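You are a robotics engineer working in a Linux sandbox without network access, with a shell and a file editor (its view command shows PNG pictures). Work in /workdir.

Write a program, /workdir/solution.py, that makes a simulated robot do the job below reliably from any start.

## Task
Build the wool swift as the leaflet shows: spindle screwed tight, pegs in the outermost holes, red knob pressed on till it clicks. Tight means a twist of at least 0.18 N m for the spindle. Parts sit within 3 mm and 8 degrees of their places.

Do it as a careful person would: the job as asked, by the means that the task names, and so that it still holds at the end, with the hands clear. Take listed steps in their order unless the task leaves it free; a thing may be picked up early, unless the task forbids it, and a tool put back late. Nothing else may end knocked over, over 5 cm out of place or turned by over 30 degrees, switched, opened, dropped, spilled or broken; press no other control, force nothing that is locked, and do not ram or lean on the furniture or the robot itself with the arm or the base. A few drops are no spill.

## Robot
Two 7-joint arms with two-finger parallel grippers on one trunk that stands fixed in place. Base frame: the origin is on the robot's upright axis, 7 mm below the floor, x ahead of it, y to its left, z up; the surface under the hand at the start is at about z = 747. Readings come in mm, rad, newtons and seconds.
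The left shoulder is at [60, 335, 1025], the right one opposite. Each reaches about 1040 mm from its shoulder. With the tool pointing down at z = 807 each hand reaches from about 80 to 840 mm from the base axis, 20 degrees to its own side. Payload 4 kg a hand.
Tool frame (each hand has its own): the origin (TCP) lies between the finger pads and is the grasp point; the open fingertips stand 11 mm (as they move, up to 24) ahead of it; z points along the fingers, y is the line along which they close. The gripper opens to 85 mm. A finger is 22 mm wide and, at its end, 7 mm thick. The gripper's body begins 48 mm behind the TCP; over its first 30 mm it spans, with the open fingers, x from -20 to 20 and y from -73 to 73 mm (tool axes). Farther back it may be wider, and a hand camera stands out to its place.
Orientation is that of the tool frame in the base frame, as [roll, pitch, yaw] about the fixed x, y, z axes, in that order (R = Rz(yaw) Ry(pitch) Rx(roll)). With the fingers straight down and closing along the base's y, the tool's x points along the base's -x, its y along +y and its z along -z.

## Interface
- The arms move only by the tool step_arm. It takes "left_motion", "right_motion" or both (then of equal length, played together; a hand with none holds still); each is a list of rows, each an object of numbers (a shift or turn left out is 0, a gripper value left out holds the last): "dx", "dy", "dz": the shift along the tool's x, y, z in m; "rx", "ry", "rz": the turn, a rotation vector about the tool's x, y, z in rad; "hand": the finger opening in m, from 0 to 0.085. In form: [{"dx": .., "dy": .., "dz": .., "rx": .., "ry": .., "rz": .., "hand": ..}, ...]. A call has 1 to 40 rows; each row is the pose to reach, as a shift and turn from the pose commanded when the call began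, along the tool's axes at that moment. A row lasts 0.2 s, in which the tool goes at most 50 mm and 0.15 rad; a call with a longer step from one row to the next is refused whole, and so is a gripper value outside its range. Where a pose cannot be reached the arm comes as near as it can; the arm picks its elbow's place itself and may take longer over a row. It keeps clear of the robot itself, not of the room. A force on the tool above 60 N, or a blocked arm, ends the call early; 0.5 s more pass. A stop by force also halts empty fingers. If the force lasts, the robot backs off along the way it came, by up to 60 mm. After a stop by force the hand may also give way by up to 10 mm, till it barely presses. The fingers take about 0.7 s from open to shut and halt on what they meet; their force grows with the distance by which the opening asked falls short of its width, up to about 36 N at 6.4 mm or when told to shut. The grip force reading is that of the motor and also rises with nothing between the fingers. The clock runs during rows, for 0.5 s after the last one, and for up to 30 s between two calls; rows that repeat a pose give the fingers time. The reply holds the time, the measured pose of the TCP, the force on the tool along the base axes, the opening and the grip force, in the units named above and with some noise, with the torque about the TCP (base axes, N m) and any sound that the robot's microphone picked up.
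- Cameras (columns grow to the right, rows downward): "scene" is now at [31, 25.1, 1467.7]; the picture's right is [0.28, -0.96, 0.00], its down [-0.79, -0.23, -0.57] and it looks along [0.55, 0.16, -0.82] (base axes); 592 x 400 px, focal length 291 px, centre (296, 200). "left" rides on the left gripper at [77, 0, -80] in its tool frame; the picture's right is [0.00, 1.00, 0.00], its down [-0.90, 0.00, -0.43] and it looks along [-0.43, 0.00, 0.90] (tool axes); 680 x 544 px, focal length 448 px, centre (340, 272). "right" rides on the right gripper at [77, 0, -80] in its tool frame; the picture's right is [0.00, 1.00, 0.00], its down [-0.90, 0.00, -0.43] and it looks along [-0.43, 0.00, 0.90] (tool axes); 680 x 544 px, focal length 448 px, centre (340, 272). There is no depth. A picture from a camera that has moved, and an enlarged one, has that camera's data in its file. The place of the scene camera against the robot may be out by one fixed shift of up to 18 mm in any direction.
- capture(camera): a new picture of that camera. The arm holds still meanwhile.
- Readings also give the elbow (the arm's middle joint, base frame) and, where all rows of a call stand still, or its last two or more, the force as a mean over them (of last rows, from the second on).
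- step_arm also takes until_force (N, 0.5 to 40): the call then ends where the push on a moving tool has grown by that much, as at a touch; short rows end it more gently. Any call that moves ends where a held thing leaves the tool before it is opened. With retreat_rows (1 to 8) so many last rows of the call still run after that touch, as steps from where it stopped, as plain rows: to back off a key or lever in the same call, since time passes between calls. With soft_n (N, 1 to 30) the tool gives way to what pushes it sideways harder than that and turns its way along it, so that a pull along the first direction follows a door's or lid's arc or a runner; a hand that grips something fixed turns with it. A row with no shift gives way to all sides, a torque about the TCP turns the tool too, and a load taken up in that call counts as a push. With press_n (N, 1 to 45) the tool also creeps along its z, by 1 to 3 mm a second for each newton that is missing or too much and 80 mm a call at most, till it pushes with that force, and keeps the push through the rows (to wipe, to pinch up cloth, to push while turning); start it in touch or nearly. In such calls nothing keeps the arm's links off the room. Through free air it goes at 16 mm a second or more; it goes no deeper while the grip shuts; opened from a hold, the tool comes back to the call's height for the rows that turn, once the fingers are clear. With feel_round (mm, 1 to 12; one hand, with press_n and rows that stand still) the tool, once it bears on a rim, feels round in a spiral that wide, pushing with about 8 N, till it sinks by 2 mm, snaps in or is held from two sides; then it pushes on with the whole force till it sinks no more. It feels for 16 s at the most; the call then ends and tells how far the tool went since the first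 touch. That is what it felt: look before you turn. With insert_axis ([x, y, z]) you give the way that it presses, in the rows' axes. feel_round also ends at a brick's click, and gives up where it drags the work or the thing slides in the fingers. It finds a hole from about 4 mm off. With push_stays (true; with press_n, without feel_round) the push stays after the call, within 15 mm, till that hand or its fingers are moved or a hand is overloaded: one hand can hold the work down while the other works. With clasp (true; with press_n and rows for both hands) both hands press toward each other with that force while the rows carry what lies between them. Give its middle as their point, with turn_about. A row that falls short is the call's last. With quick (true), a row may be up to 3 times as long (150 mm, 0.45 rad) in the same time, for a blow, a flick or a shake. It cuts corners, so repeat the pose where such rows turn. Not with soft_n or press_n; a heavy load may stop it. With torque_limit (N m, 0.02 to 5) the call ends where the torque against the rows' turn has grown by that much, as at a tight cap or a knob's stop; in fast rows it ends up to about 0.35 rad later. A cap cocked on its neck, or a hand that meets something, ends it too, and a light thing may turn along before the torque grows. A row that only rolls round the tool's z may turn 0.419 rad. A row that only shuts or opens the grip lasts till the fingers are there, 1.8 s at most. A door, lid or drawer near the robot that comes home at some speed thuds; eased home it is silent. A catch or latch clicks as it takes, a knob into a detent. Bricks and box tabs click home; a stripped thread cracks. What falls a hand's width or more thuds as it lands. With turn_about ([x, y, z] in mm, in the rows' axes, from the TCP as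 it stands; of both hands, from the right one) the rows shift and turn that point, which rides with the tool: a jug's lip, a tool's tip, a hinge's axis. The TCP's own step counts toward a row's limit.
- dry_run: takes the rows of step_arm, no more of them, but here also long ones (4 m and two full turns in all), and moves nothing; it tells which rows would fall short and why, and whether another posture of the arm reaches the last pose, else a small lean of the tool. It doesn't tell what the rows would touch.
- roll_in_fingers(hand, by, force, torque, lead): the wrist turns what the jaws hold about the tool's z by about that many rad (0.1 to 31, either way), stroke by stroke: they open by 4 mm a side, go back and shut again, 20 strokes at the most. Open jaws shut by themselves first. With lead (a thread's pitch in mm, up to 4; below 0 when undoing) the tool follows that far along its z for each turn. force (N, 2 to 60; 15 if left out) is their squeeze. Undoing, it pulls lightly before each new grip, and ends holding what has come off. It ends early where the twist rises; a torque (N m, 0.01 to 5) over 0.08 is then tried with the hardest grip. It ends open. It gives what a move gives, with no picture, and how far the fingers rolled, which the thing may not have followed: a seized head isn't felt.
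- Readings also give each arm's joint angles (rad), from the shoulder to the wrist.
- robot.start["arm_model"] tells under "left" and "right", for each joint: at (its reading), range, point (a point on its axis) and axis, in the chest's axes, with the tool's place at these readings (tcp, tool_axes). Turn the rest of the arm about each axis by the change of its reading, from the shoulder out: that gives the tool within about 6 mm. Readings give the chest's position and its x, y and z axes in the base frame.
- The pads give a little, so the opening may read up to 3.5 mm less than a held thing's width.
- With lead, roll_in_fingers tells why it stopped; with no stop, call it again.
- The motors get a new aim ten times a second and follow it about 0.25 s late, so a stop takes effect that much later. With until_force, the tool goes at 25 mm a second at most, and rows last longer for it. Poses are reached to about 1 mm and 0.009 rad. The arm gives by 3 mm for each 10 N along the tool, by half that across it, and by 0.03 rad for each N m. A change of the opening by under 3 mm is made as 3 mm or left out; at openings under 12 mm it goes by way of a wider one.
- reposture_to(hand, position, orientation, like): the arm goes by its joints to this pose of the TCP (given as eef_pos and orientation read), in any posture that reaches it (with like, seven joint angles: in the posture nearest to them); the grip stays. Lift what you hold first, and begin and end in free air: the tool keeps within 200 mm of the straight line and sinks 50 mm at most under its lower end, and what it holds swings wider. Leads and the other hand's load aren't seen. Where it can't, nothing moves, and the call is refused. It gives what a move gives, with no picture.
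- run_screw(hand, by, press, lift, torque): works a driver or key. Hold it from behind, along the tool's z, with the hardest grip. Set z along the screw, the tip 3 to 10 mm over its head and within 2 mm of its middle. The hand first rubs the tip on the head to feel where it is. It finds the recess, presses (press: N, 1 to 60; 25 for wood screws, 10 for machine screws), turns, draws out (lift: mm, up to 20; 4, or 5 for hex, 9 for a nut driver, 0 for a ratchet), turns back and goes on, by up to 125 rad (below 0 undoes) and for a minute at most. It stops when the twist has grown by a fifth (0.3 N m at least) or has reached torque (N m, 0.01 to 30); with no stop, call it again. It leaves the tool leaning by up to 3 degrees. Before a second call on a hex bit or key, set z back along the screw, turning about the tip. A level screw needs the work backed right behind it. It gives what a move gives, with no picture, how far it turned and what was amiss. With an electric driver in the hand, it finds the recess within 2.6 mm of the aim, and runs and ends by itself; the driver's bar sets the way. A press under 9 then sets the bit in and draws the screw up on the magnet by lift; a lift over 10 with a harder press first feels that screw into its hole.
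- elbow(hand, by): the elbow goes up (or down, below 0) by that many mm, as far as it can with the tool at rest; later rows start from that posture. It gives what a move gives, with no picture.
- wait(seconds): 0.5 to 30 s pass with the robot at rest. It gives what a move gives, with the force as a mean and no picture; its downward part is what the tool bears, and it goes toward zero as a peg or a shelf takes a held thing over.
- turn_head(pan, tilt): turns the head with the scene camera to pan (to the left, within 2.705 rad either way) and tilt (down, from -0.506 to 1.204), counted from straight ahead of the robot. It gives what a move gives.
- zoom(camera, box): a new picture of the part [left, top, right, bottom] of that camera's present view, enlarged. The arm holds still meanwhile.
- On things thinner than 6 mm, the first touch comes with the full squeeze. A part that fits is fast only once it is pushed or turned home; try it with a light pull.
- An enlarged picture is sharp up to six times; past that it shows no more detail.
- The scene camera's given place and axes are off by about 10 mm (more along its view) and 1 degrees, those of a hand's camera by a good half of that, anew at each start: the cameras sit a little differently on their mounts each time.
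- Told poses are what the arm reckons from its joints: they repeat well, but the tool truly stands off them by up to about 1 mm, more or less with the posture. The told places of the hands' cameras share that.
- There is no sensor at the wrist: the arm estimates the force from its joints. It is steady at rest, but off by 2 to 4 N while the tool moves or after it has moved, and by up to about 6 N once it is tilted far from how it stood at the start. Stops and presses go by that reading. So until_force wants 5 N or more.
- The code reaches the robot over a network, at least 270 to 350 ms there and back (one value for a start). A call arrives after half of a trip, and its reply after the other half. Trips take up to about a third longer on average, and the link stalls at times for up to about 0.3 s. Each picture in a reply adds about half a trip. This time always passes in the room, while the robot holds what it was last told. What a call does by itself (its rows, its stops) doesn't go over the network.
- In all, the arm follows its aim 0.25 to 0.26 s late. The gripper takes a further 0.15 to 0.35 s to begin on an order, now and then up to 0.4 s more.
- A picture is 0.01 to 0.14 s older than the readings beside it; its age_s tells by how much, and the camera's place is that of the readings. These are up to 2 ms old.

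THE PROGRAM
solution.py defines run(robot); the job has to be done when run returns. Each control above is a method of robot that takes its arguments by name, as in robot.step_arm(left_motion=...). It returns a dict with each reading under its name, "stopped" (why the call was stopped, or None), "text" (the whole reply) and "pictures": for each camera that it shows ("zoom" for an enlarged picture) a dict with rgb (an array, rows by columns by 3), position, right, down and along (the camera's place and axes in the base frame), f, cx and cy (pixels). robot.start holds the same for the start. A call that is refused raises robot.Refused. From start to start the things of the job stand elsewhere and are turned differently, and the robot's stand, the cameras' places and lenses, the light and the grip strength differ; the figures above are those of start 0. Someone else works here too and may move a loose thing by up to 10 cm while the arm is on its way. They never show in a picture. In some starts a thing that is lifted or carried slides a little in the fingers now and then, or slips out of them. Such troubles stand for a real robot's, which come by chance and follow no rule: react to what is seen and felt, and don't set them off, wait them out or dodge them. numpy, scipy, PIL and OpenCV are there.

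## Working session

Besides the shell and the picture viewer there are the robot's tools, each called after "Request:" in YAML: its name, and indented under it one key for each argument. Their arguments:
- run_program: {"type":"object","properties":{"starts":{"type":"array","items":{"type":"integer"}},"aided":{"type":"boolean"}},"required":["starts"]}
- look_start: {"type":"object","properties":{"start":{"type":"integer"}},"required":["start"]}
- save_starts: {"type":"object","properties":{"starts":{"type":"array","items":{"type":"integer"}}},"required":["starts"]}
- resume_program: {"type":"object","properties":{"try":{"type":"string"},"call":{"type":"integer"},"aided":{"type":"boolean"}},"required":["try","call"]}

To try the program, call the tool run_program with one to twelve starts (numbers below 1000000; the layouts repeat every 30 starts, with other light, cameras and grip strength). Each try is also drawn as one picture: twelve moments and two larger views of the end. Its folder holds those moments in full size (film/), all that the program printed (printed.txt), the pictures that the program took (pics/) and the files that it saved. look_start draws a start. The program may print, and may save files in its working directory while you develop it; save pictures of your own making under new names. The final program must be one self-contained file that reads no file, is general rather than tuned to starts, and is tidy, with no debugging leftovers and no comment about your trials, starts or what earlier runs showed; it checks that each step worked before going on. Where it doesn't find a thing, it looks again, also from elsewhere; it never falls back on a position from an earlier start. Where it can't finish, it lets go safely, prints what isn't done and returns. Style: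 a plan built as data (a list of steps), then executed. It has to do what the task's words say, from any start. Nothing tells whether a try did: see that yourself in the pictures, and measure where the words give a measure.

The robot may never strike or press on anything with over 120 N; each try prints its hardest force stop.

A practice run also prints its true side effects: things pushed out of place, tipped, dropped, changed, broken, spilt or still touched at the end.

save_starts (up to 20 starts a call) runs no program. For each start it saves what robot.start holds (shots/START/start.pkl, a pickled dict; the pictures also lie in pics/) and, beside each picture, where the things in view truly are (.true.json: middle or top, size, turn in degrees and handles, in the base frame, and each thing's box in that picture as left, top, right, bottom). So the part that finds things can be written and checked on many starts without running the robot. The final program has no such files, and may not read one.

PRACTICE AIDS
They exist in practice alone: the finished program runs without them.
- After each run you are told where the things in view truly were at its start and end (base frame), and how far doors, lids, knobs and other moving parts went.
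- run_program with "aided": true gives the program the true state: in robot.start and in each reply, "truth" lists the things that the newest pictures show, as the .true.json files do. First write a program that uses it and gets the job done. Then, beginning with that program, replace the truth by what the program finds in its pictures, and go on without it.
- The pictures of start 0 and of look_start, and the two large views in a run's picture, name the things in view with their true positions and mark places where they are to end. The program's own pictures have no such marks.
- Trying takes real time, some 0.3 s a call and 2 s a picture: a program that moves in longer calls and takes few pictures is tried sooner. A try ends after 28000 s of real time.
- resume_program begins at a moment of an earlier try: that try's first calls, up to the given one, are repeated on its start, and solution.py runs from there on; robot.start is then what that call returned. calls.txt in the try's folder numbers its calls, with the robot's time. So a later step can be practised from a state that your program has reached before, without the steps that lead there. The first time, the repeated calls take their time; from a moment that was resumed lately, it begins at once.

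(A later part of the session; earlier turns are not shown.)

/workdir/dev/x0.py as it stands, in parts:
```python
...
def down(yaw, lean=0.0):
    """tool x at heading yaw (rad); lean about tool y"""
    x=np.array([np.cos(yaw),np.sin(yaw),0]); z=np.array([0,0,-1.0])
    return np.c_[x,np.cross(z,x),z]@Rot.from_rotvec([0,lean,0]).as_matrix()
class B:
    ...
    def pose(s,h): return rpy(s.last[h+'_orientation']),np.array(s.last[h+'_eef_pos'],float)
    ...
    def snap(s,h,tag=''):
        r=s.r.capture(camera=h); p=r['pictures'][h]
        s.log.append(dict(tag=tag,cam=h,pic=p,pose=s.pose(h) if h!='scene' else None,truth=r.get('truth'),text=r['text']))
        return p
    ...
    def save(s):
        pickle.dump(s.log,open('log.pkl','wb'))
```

```bash
cd /workdir; head -40 runs/004_start0/printed.txt | cut -c1-700; ls runs/004_start0 runs/004_start0/pics; cat > dev/mont.py <<'EOF'
import sys,cv2,numpy as np,os
def mont(files,out,cols=3,scale=1.0):
    ims=[]
    for f in files:
        im=cv2.imread(f) if isinstance(f,str) else f.copy()
        if isinstance(f,str): cv2.putText(im,os.path.basename(f),(5,18),0,0.6,(0,255,255),2)
        ims.append(im)
    H=max(i.shape[0] for i in ims);W=max(i.shape[1] for i in ims)
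    rows=(len(ims)+cols-1)//cols
    M=np.zeros((rows*H,cols*W,3),np.uint8)
    for k,i in enumerate(ims): M[k//cols*H:k//cols*H+i.shape[0],k%cols*W:k%cols*W+i.shape[1]]=i
    if scale!=1: M=cv2.resize(M,None,fx=scale,fy=scale,interpolation=cv2.INTER_AREA)
    cv2.imwrite(out,M)
if __name__=='__main__':
    mont(sys.argv[4:],sys.argv[1],int(sys.argv[2]),float(sys.argv[3]))
EOF
F=($(ls runs/004_start0/pics/*.png | tail -n +4)); python3 dev/mont.py tmp/a.png 3 0.9 ${F[@]:0:4} ${F[@]:5:2};python3 dev/mont.py tmp/b.png 3 0.9 ${F[@]:8:1} ${F[@]:10:5}; python3 dev/mont.py tmp/c.png 3 0.9 ${F[16]} ${F[18]} ${F[21]} ${F[23]} ${F[24]} ${F[27]} 
```

```text
/workdir/runs/004_start0 3.13.15 (main, Aug  5 2026, 12:25:43) [GCC 15.3.0]
move left [446. 121. 846.] err [-0.6  0.2 -0.1] [-0.0004 -0.002  -0.0004] None [0.101, 0.639, -0.59, 1.812, 0.468, 0.831, 2.22] [0.9, -1.4, -0.5] []
time: 1.9
left_eef_pos: [445.4, 121.2, 845.9]
left_orientation: [-3.142, 0.002, 3.142]
left_ft_force: [0.9, -1.4, -0.5]
left_wrist_torque: [0.18, 0.02, 0.05]
left_finger_gap: 85.1
left_gripper_force: 0.0
left_joint angles: [0.101, 0.639, -0.59, 1.812, 0.468, 0.831, 2.22]
left_elbow: [307.0, 311.2, 1365.0]
right_eef_pos: [497.9, -218.0, 1033.5]
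right_orientation: [3.141, 0.0, 3.141]
right_ft_force: [0.2, 0.3, -0.5]
right_wrist_torque: [-0.04, 0.04, -0.02]
right_finger_gap: 85.1
right_gripper_force: 0.0
right_joint angles: [-0.304, 0.496, -0.885, 1.436, 0.382, 1.389, 2.552]
right_elbow: [243.8, -395.8, 1397.0]
left joints allow a turn about the tool's z of: [1.396, -6.283]
chest position: [0.1, 0.0, 1024.7]
chest axes: [[1.0, 0.0, 0.0], [0.0, 1.0, 0.0], [0.0, 0.0, 1.0]]
head pan, tilt: [0.281, 0.967]
taken
dict_keys(['stopped', 'text', 'time', 'left_eef_pos', 'left_orientation', 'left_ft_force', 'left_wrist_torque', 'left_finger_gap', 'left_gripper_force', 'left_joint angles', 'left_elbow', 'right_eef_pos', 'right_orientation', 'right_ft_force', 'right_wrist_torque', 'right_finger_gap', 'right_gripper_force', 'right_joint angles', 'right_elbow', "left joints allow a turn about the tool's z of", 'chest position', 'chest axes', 'head pan, tilt', 'truth', 'pictures'])
move left [430.5 109.9 847.4] err [ 0.8 -0.4  0.1] [-0.0022  0.0041 -0.0017] None [0.677, 0.723, 0.037, 1.545, 0.162, 1.18, 0.454] [0.6, -0.5, -0.2] []
move left [406. 121. 956.] err [-0.7  0.4 -0.4] [ 0.0056 -0.002  -0.002 ] None [0.742, 0.323, 0.262, 1.785, -0.091, 1.049, -0.449] [0.7, -0.8, -0.4] []
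move left [518.1 259.3 846. ] err [ 1.2 -1.   0.3] [0.0006 0.0003 0.0048] None [0.449, 0.742, 0.089, 1.553, 0.353, 1.105, 0.843] [-0.3, 1.4, -0.2] []
move left [511.9 298.8 956. ] err [ 0.2 -1.5  0.9] [0.0056 0.004  0.0053] None [0.01, 0.422, -0.082, 1.62, 0.035, 1.094, 1.318] [0.2, 0.6, -0.9] []
move left [ 540.6  595.  1035. ] err [-1.3  0.5 -0.9] [-0.0004 -0.003  -0.005 ] None [-0.506, 0.592, 0.003, 1.075, 0.002, 1.473, 2.002] [-0.7, 0.3, -1.9] []
move left [541.7 579.1 847.1] err [-0.6  1.1  0.7] [-0.0056 -0.0005  0.    ] None [-0.351, 0.71, 0.061, 1.513, 0.166, 0.874, 1.794] [-0.1, -0.2, -1.0] []
move left [347.8 620.9 845. ] err [ 0.3 -0.2 -0.6] [0.0036 0.004  0.007 ] None [-0.843, 0.51, -0.065, 1.923, 0.042, 0.71, 2.262] [-0.4, -0.5, -1.9] []
move left [370.8 567.8 845. ] err [-0.7  0.9  0. ] [-0.0016  0.     -0.0035] None [-1.11, 0.574, -0.642, 1.965, 0.492, 0.763, 2.969] [-0.5, 0.1, -1.5] []
move right [604.4 -54.7 895. ] err [-0.1  0.2 -0.6] [ 0.0036 -0.     -0.0012] None [0.288, 0.881, -0.412, 1.047, 0.326, 1.276, 1.105] [0.5, -0.2, -1.3] []
move right [611.  14. 895.] err [-0.1  0.4  0.3] [-0.0016  0.     -0.0036] None [0.342, 1.03, -0.663, 0.815, 0.562, 1.431, 2.335] [0.0, -0.7, -0.5] []
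move right [ 514. -171.  960.] err [-1.2 -0.1 -0.1] [-0.0036 -0.002   0.0076] None [-0.141, 0.602, -0.789, 1.501, 0.442, 1.22, 2.424] [0.3, 0.4, -1.0] []
move right [ 520.  -124.   922.5] err [-0.4  0.3  0.2] [-0.0067 -0.0067 -0.0003] None [0.492, 0.857, -0.138, 1.04, 0.302, 1.649, 0.426] [0.8, 0.6, 0.3] []
move right [ 424. -199.  901.] err [ 0.3 -1.  -0.9] [0.0076 0.     0.    ] None [0.347, 0.365, 0.017, 1.929, -0.017, 0.845, -0.319] [0.2, 0.7, 0.2] []
move right [ 487.2 -152.2 1000. ] err [-0.2  1.5  0.3] [0.0036 0.     0.0033] None [0.592, 0.405, 0.29, 1.506, -0.119, 1.244, -1.511] [0.5, 0.3, -0.6] []
move right [ 457.5 -236.9  962.5] err [ 0.3 -0.4  0.4] [-0.0038  0.0049  0.0025] None [0.099, 0.223, 0.356, 2.126, -0.925, 0.876, -1.196] [0.6, -0.8, -1.2] []
runs/004_start0:
calls.txt
film
film.png
log.pkl
pics
printed.txt
solution.py

runs/004_start0/pics:
000_left.json
000_left.png
000_right.json
000_right.png
000_scene.json
000_scene.png
002_left.json
002_left.png
003_zoom.json
003_zoom.png
006_left.json
006_left.png
007_zoom.json
007_zoom.png
009_left.json
009_left.png
012_left.json
012_left.png
013_zoom.json
013_zoom.png
015_left.json
015_left.png
018_left.json
018_left.png
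020_left.json
020_left.png
021_zoom.json
021_zoom.png
024_left.json
024_left.png
025_zoom.json
025_zoom.png
027_left.json
027_left.png
028_zoom.json
028_zoom.png
031_right.json
031_right.png
032_zoom.json
032_zoom.png
034_right.json
034_right.png
035_zoom.json
035_zoom.png
038_right.json
038_right.png
040_right.json
040_right.png
041_zoom.json
041_zoom.png
044_right.json
044_right.png
045_zoom.json
045_zoom.png
046_zoom.json
046_zoom.png
049_right.json
049_right.png
051_right.json
051_right.png
052_zoom.json
052_zoom.png
053_zoom.json
053_zoom.png
```

View /workdir/tmp/a.png

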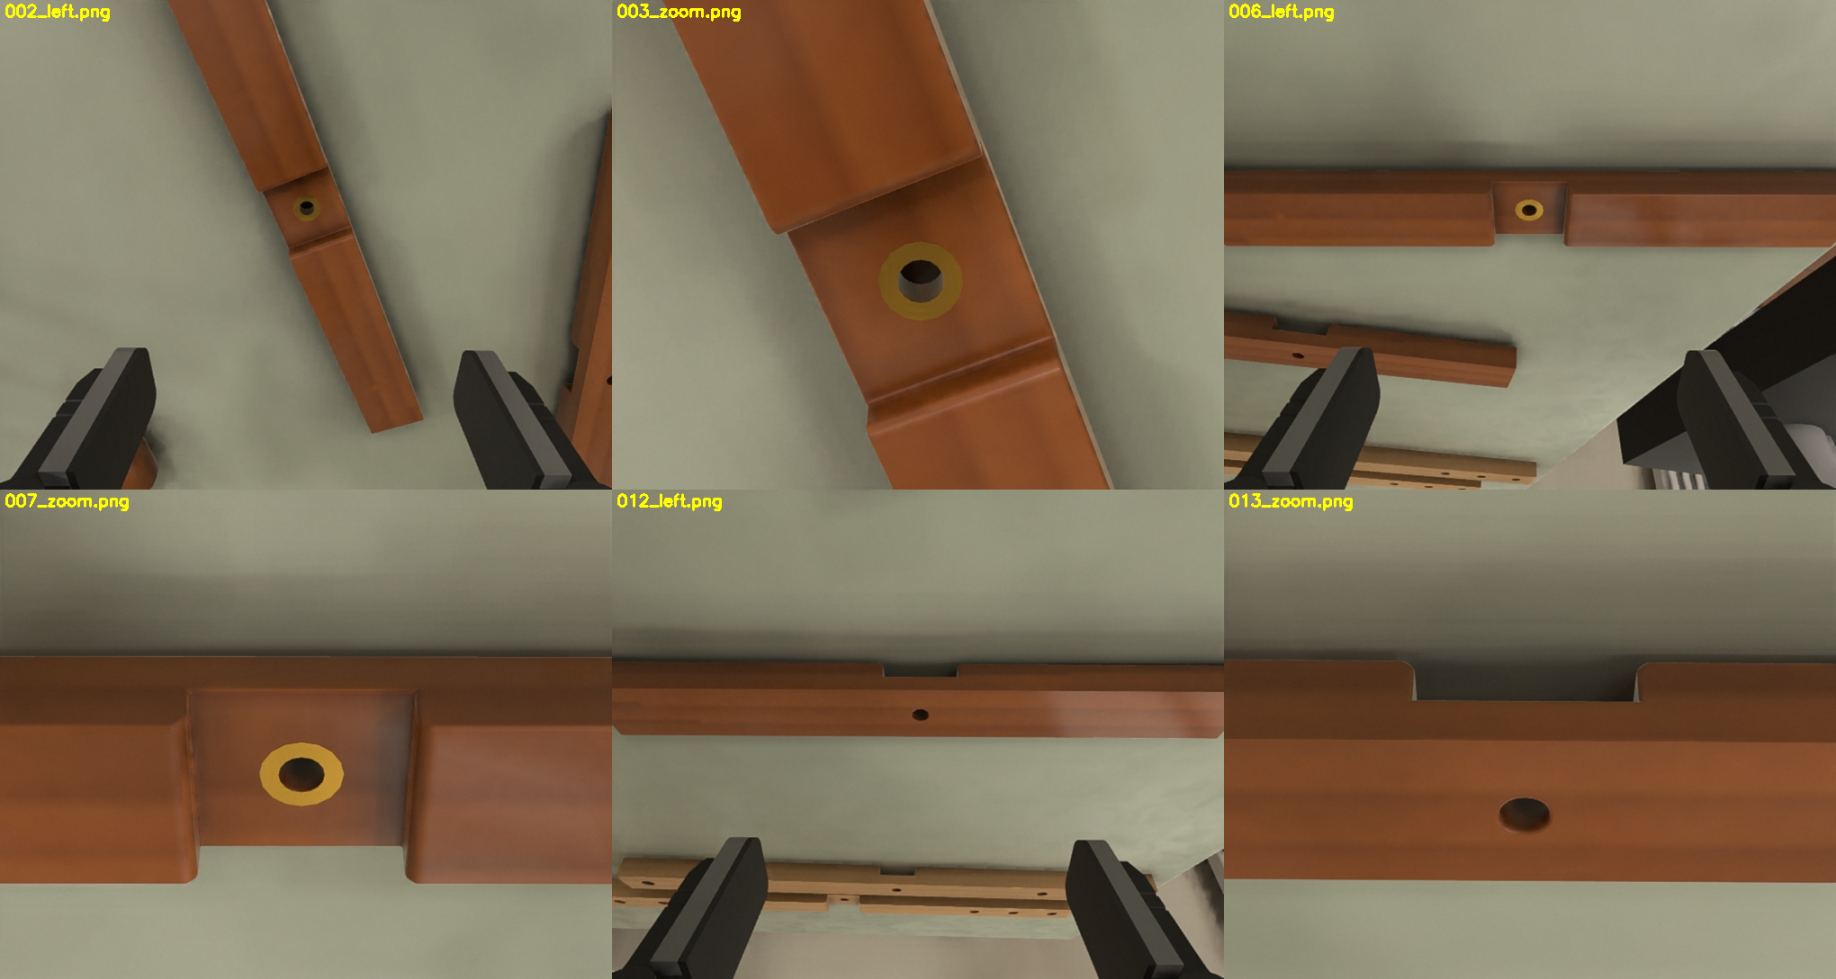

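View /workdir/tmp/b.png

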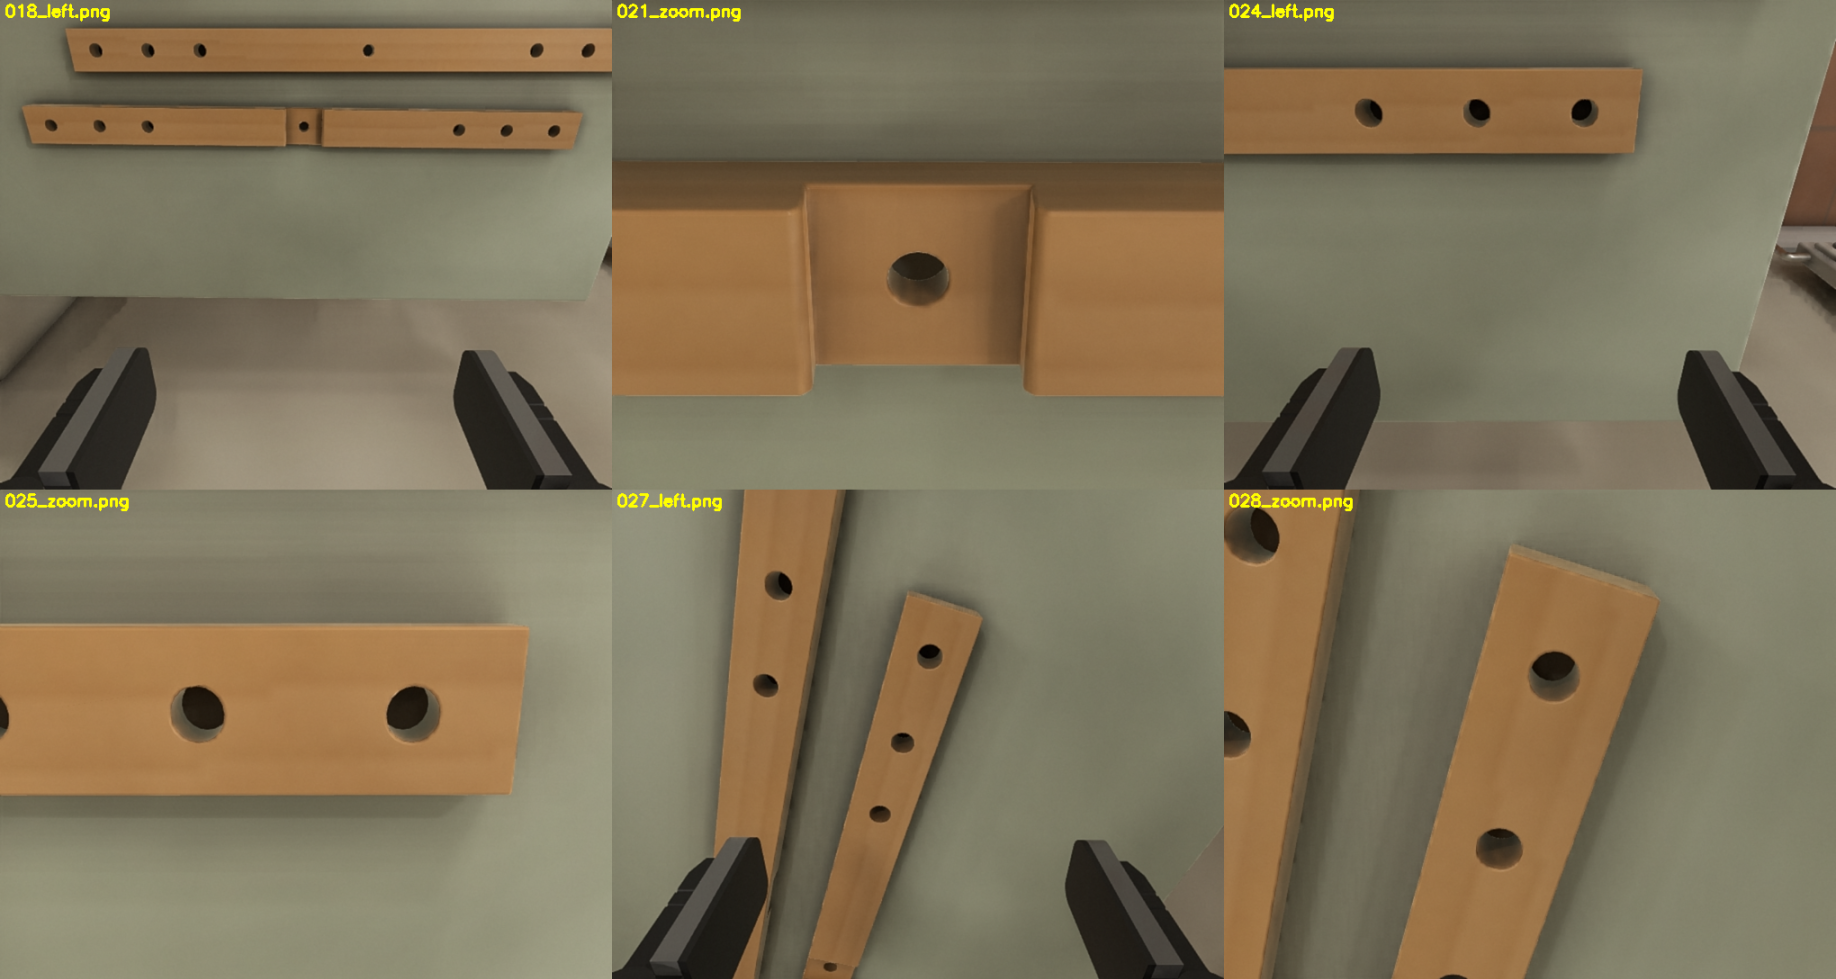

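View /workdir/tmp/c.png

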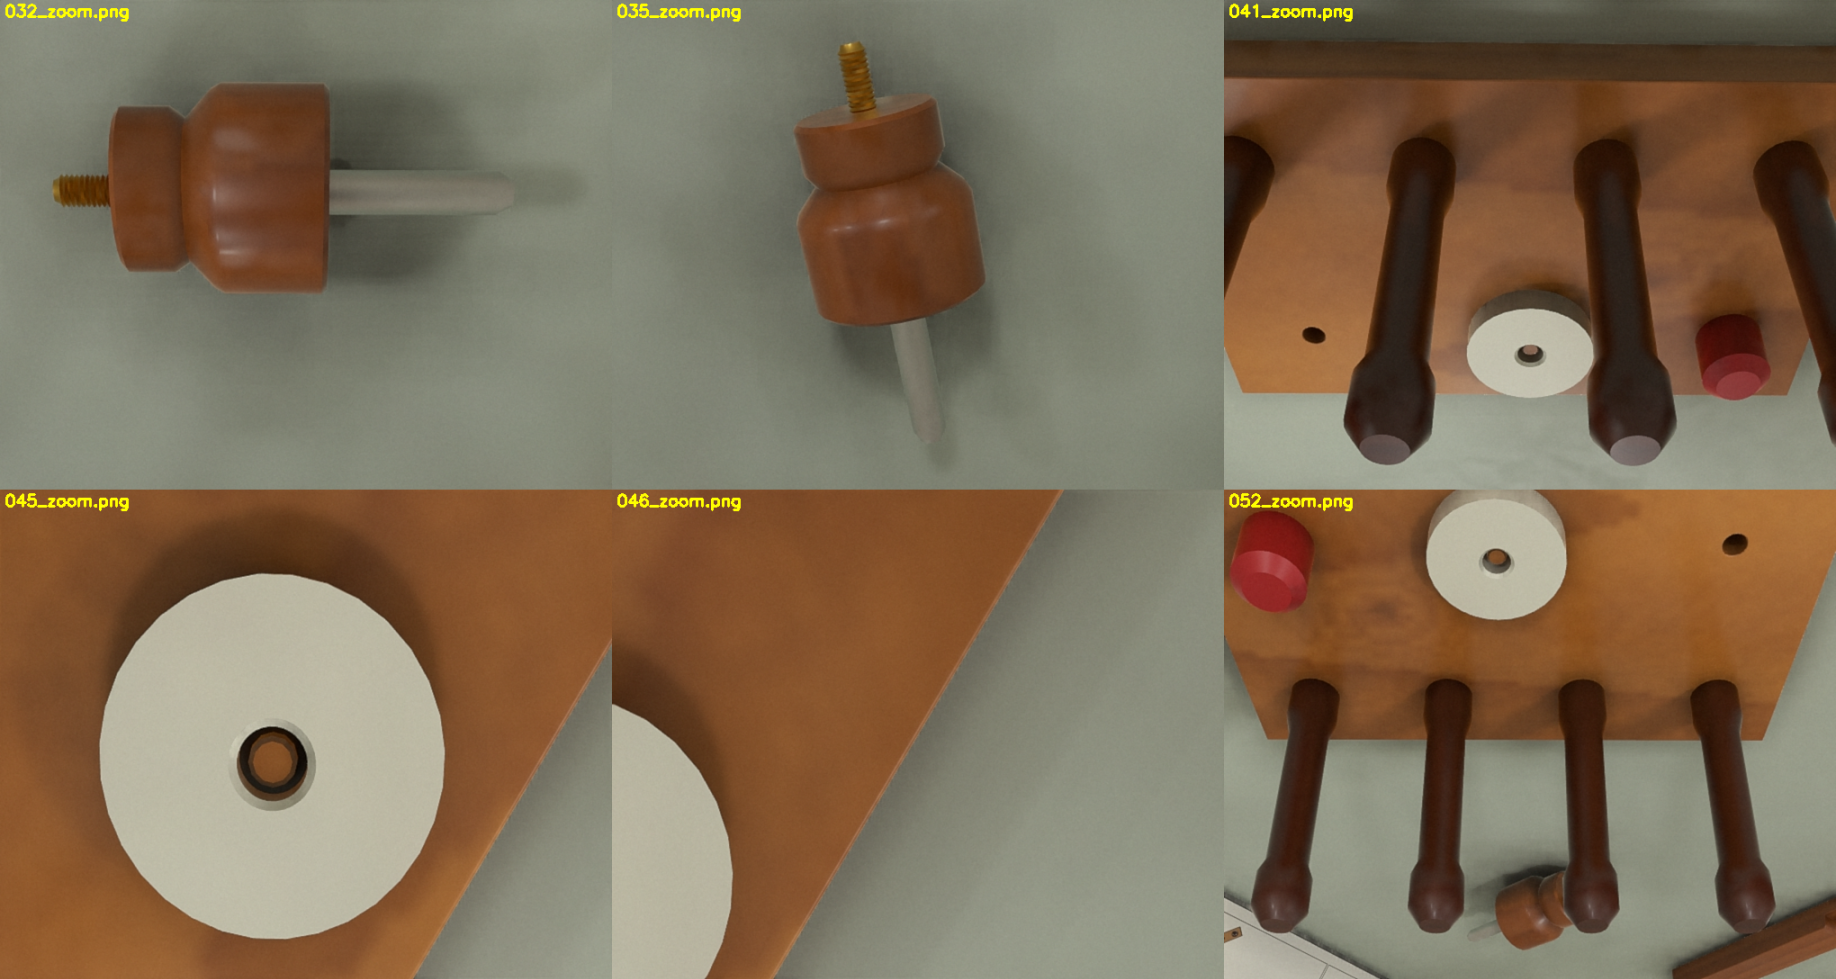

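```bash
cd /workdir && python3 -c "
import pickle,numpy as np
np.set_printoptions(precision=4,suppress=True,linewidth=200)
for e in pickle.load(open('runs/004_start0/log.pkl','rb'))[::2]:
    R,p=e['pose'];c=e['pic']
    print(e['cam'],R.T@(c['position']-p),R.T@c['along'],R.T@c['right'],c['f'],c['cx'],c['cy'],c['age_s'])
"
cat dev/x0.py > solution.py; cat >> solution.py <<'EOF'
def run(robot):
    b=B(robot)
    h='right'
    C=list(b.pose(h))
    def cm(R,p,step=45,hand=None,extra=0,**kw):
        R0,p0=C
        d=R0.T@(np.array(p)-p0); w=Rot.from_matrix(R0.T@R).as_rotvec()
        n=max(1,int(np.ceil(max(np.linalg.norm(d)/step,np.linalg.norm(w)/.14))))
        rows=[dict(zip(['dx','dy','dz','rx','ry','rz'],map(float,np.r_[d/1000,w]*i/n))) for i in list(range(1,n+1))+[n]*extra]
        if hand is not None:
            for r in rows: r['hand']=hand/1000
        b.last=robot.step_arm(**{h+'_motion':rows},**kw)
        C[0],C[1]=R,np.array(p,float)
        show()
    def show(t=''):
        R1,p1=b.pose(h); L=b.last
        print(t,L['time'],np.round(C[1],1),'err',np.round(p1-C[1],1),np.round(Rot.from_matrix(R1@C[0].T).as_rotvec()*1000,0),L['stopped'],L[h+'_ft_force'],L[h+'_wrist_torque'],L[h+'_finger_gap'],L[h+'_gripper_force'])
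    R=down(np.pi)
    P=np.array([350,-100,900.])
    cm(R,P); b.last=robot.wait(seconds=1); show('wait'); print(b.last['text'])
    for d in ([0.3,0,0],[0.6,0,0],[1,0,0],[2,0,0],[2,0.5,0],[2,1,0],[1,1,0],[0,0,0],[0,0,-5],[0,0,-10],[0,0,-20],[0,0,-40],[0,0,-60],[0.5,0,-61],[0.5,0,-70],[0,0,-40],[0,0,-70]):
        cm(R,P+d,step=10)
    for d in ([100,0,0],[0,0,0],[0,-100,0],[0,0,0],[0,0,100],[0,0,0]):
        cm(R,P+d)
    b.snap(h,'open')
    for g in (60,40,20,0):
        cm(R,P,hand=g); b.snap(h,'g%d'%g)
    cm(R,P+[0,0,-110])
    cm(R,P+[0,0,-140],step=2,until_force=6); print(b.last['text'])
    b.last=robot.wait(seconds=1); show('wait')
    cm(R,C[1]+[0,0,20])
    C[:]=b.pose(h)
    cm(R,C[1]+[0,0,-22],step=0.6,until_force=5); print(b.last['text'][-300:])
    cm(R,C[1]+[0,0,20])
    C[:]=b.pose(h)
    cm(R,C[1],hand=85)
    cm(R,C[1]+[0,0,-39],step=1,until_force=5)
    cm(R,C[1]+[0,0,100])
    for rows in ([dict(dx=-0.2),dict(dx=-0.6)],[dict(rz=-1.5),dict(rz=-3.0)],[dict(rz=2),dict(rz=4),dict(rz=6)],[dict(dx=-0.1,dy=0.2,dz=-0.2)],[dict(dz=-0.1)]):
        r=robot.dry_run(right_motion=rows); print(r)
    b.save()
EOF
```

```text
left [ 76.443   -0.3368 -78.6532] [-0.4297 -0.0017  0.903 ] [-0.0005  1.      0.0018] 448.3 340.0 272.0 0.106
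left [ 76.7025  -0.4859 -78.3586] [-0.4318 -0.      0.9021] [-0.0034  1.     -0.0016] 448.3 340.0 272.0 0.11
left [ 77.0425  -0.5877 -79.0522] [-0.4301 -0.0002  0.9029] [-0.0032  1.     -0.0012] 448.3 340.0 272.0 0.105
left [ 77.2514  -0.6776 -78.5766] [-0.4307  0.0003  0.9025] [0.0016 1.     0.0004] 1347.5 328.0 426.8 0.115
left [ 76.7348  -0.7181 -78.9309] [-0.4297  0.0011  0.903 ] [ 0.0007  0.9999 -0.001 ] 448.3 340.0 272.0 0.106
left [ 76.6874  -0.643  -78.5565] [-0.4289 -0.0003  0.9033] [-0.0011  0.9999 -0.0002] 1347.5 346.0 444.8 0.107
left [ 76.4043  -0.9086 -78.5923] [-0.43    0.0056  0.9028] [ 0.001   0.9999 -0.0057] 896.7 340.0 544.0 0.094
left [ 76.598   -0.9913 -78.9017] [-0.4288 -0.0019  0.9034] [0.0018 1.     0.003 ] 896.7 340.0 380.0 0.091
right [ 76.6596  -0.9871 -81.597 ] [-0.4288  0.002   0.9033] [ 0.0023  1.     -0.001 ] 1120.9 335.0 680.0 0.115
right [ 77.3027  -0.4936 -80.8009] [-0.4315 -0.0022  0.9022] [-0.0031  1.      0.0009] 1120.9 340.0 478.2 0.099
right [ 77.0849  -0.3308 -80.9614] [-0.4308  0.0009  0.9024] [0.0023 1.     0.0002] 448.3 340.0 272.0 0.086
right [ 77.1     -0.7196 -81.5969] [-0.4299  0.0019  0.9029] [ 0.001   1.     -0.0016] 448.3 340.0 272.0 0.104
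right [ 77.3     -0.918  -81.3954] [-0.4305  0.0025  0.9026] [ 0.0017  1.     -0.002 ] 1793.4 -20.0 1088.0 0.09
right [ 77.0707  -0.5145 -81.2739] [-0.4275  0.0001  0.9041] [ 0.0002  1.     -0.0001] 448.3 340.0 272.0 0.117
right [ 76.8871  -0.505  -81.1466] [-0.4269  0.0011  0.9043] [ 0.0013  1.0001 -0.0006] 1793.4 884.0 1040.0 0.106
```

Request:
run_program:
  starts: [7]
  aided: true

```text
start 7: the program ran to its end; ended at 65 s after 48 calls; force stops 0; side effects: none; picture: runs/005_start7/film.png
truly, at the start (base frame, mm): swift base middle [516.0, 101.0, 758.0], turned -46.0 degrees; cross foot middle [408.0, 258.0, 758.0], turned 175.0 degrees; thick washer middle [525.0, -275.0, 774.0], turned -167.0 degrees; swift arm middle [452.0, 393.0, 757.0], turned -176.0 degrees; swift arm middle [544.0, 506.0, 757.0], turned 3.0 degrees; skein peg middle [432.0, -230.0, 811.0], turned -167.0 degrees; skein peg middle [481.0, -219.0, 811.0], turned -167.0 degrees; skein peg middle [530.0, -208.0, 811.0], turned -167.0 degrees; skein peg middle [579.0, -197.0, 811.0], turned -167.0 degrees; spindle middle [297.0, -357.0, 768.0], turned 44.0 degrees; red knob middle [590.0, -261.0, 780.0], turned -77.0 degrees; drilled block middle [513.0, -247.0, 762.0], turned -77.0 degrees; leaflet middle [787.0, 150.0, 882.0], turned -86.0 degrees; wool ball middle [820.0, -311.0, 779.0], turned -178.0 degrees; wool ball middle [784.0, -412.0, 779.0], turned -128.0 degrees
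truly, at the end (base frame, mm): swift base middle [516.0, 101.0, 758.0], turned -46.0 degrees; cross foot middle [408.0, 258.0, 758.0], turned 175.0 degrees; thick washer middle [525.0, -275.0, 774.0], turned -167.0 degrees; swift arm middle [452.0, 393.0, 757.0], turned -176.0 degrees; swift arm middle [544.0, 506.0, 757.0], turned 3.0 degrees; skein peg middle [432.0, -230.0, 811.0], turned -167.0 degrees; skein peg middle [481.0, -219.0, 811.0], turned -167.0 degrees; skein peg middle [530.0, -208.0, 811.0], turned -167.0 degrees; skein peg middle [579.0, -197.0, 811.0], turned -167.0 degrees; spindle middle [297.0, -357.0, 768.0], turned 44.0 degrees; red knob middle [590.0, -261.0, 780.0], turned -77.0 degrees; drilled block middle [513.0, -247.0, 762.0], turned -77.0 degrees; leaflet middle [787.0, 150.0, 882.0], turned -86.0 degrees
e': [297.0, -357.0, 768.0], 'size': [38.0, 37.0, 89.0], 'yaw': 44.0, 'tilt': 90, 'foot_top_z': [749.0, 786.0]}, {'name': 'red knob', 'centre': [590.0, -261.0, 780.0], 'size': [22.0, 22.0, 22.0], 'yaw': -77.0, 'tilt': 0, 'foot_top_z': [769.0, 791.0]}, {'name': 'drilled block', 'centre': [513.0, -247.0, 762.0], 'size': [120.0, 200.0, 26.0], 'yaw': -77.0, 'tilt': 0, 'foot_top_z': [749.0, 775.0]}, {'name': 'leaflet', 'centre': [787.0, 150.0, 882.0], 'size': [420.0, 193.0, 265.0], 'yaw': -86.0, 'tilt': 0, 'foot_top_z': [749.0, 1015.0]}], 'pictures': {}}
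{'stopped': None, 'text': 'every row is in reach', 'every row is in reach': '', 'truth': [{'name': 'swift base', 'centre': [516.0, 101.0, 758.0], 'size': [270.0, 30.0, 18.0], 'yaw': -46.0, 'tilt': 0, 'foot_top_z': [749.0, 767.0]}, {'name': 'cross foot', 'centre': [408.0, 258.0, 758.0], 'size': [270.0, 30.0, 18.0], 'yaw': 175.0, 'tilt': 0, 'foot_top_z': [749.0, 767.0]}, {'name': 'thick washer', 'centre': [525.0, -275.0, 774.0], 'size': [42.0, 42.0, 9.0], 'yaw': -167.0, 'tilt': 0, 'foot_top_z': [769.0, 778.0]}, {'name': 'swift arm', 'centre': [452.0, 393.0, 757.0], 'size': [460.0, 30.0, 16.0], 'yaw': -176.0, 'tilt': 0, 'foot_top_z': [749.0, 765.0]}, {'name': 'swift arm', 'centre': [544.0, 506.0, 757.0], 'size': [460.0, 30.0, 16.0], 'yaw': 3.0, 'tilt': 180, 'foot_top_z': [749.0, 765.0]}, {'name': 'skein peg', 'centre': [432.0, -230.0, 811.0], 'size': [18.0, 18.0, 112.0], 'yaw': -167.0, 'tilt': 0, 'foot_top_z': [755.0, 867.0]}, {'name': 'skein peg', 'centre': [481.0, -219.0, 811.0], 'size': [18.0, 18.0, 112.0], 'yaw': -167.0, 'tilt': 0, 'foot_top_z': [755.0, 867.0]}, {'name': 'skein peg', 'centre': [530.0, -208.0, 811.0], 'size': [18.0, 18.0, 112.0], 'yaw': -167.0, 'tilt': 0, 'foot_top_z': [755.0, 867.0]}, {'name': 'skein peg', 'centre': [579.0, -197.0, 811.0], 'size': [18.0, 18.0, 112.0], 'yaw': -167.0, 'tilt': 0, 'foot_top_z': [755.0, 867.0]}, {'name': 'spindle', 'centre': [297.0, -357.0, 768.0], 'size': [38.0, 37.0, 89.0], 'yaw': 44.0, 'tilt': 90, 'foot_top_z': [749.0, 786.0]}, {'name': 'red knob', 'centre': [590.0, -261.0, 780.0], 'size': [22.0, 22.0, 22.0], 'yaw': -77.0, 'tilt': 0, 'foot_top_z': [769.0, 791.0]}, {'name': 'drilled block', 'centre': [513.0, -247.0, 762.0], 'size': [120.0, 200.0, 26.0], 'yaw': -77.0, 'tilt': 0, 'foot_top_z': [749.0, 775.0]}, {'name': 'leaflet',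 'centre': [787.0, 150.0, 882.0], 'size': [420.0, 193.0, 265.0], 'yaw': -86.0, 'tilt': 0, 'foot_top_z': [749.0, 1015.0]}], 'pictures': {}}
```

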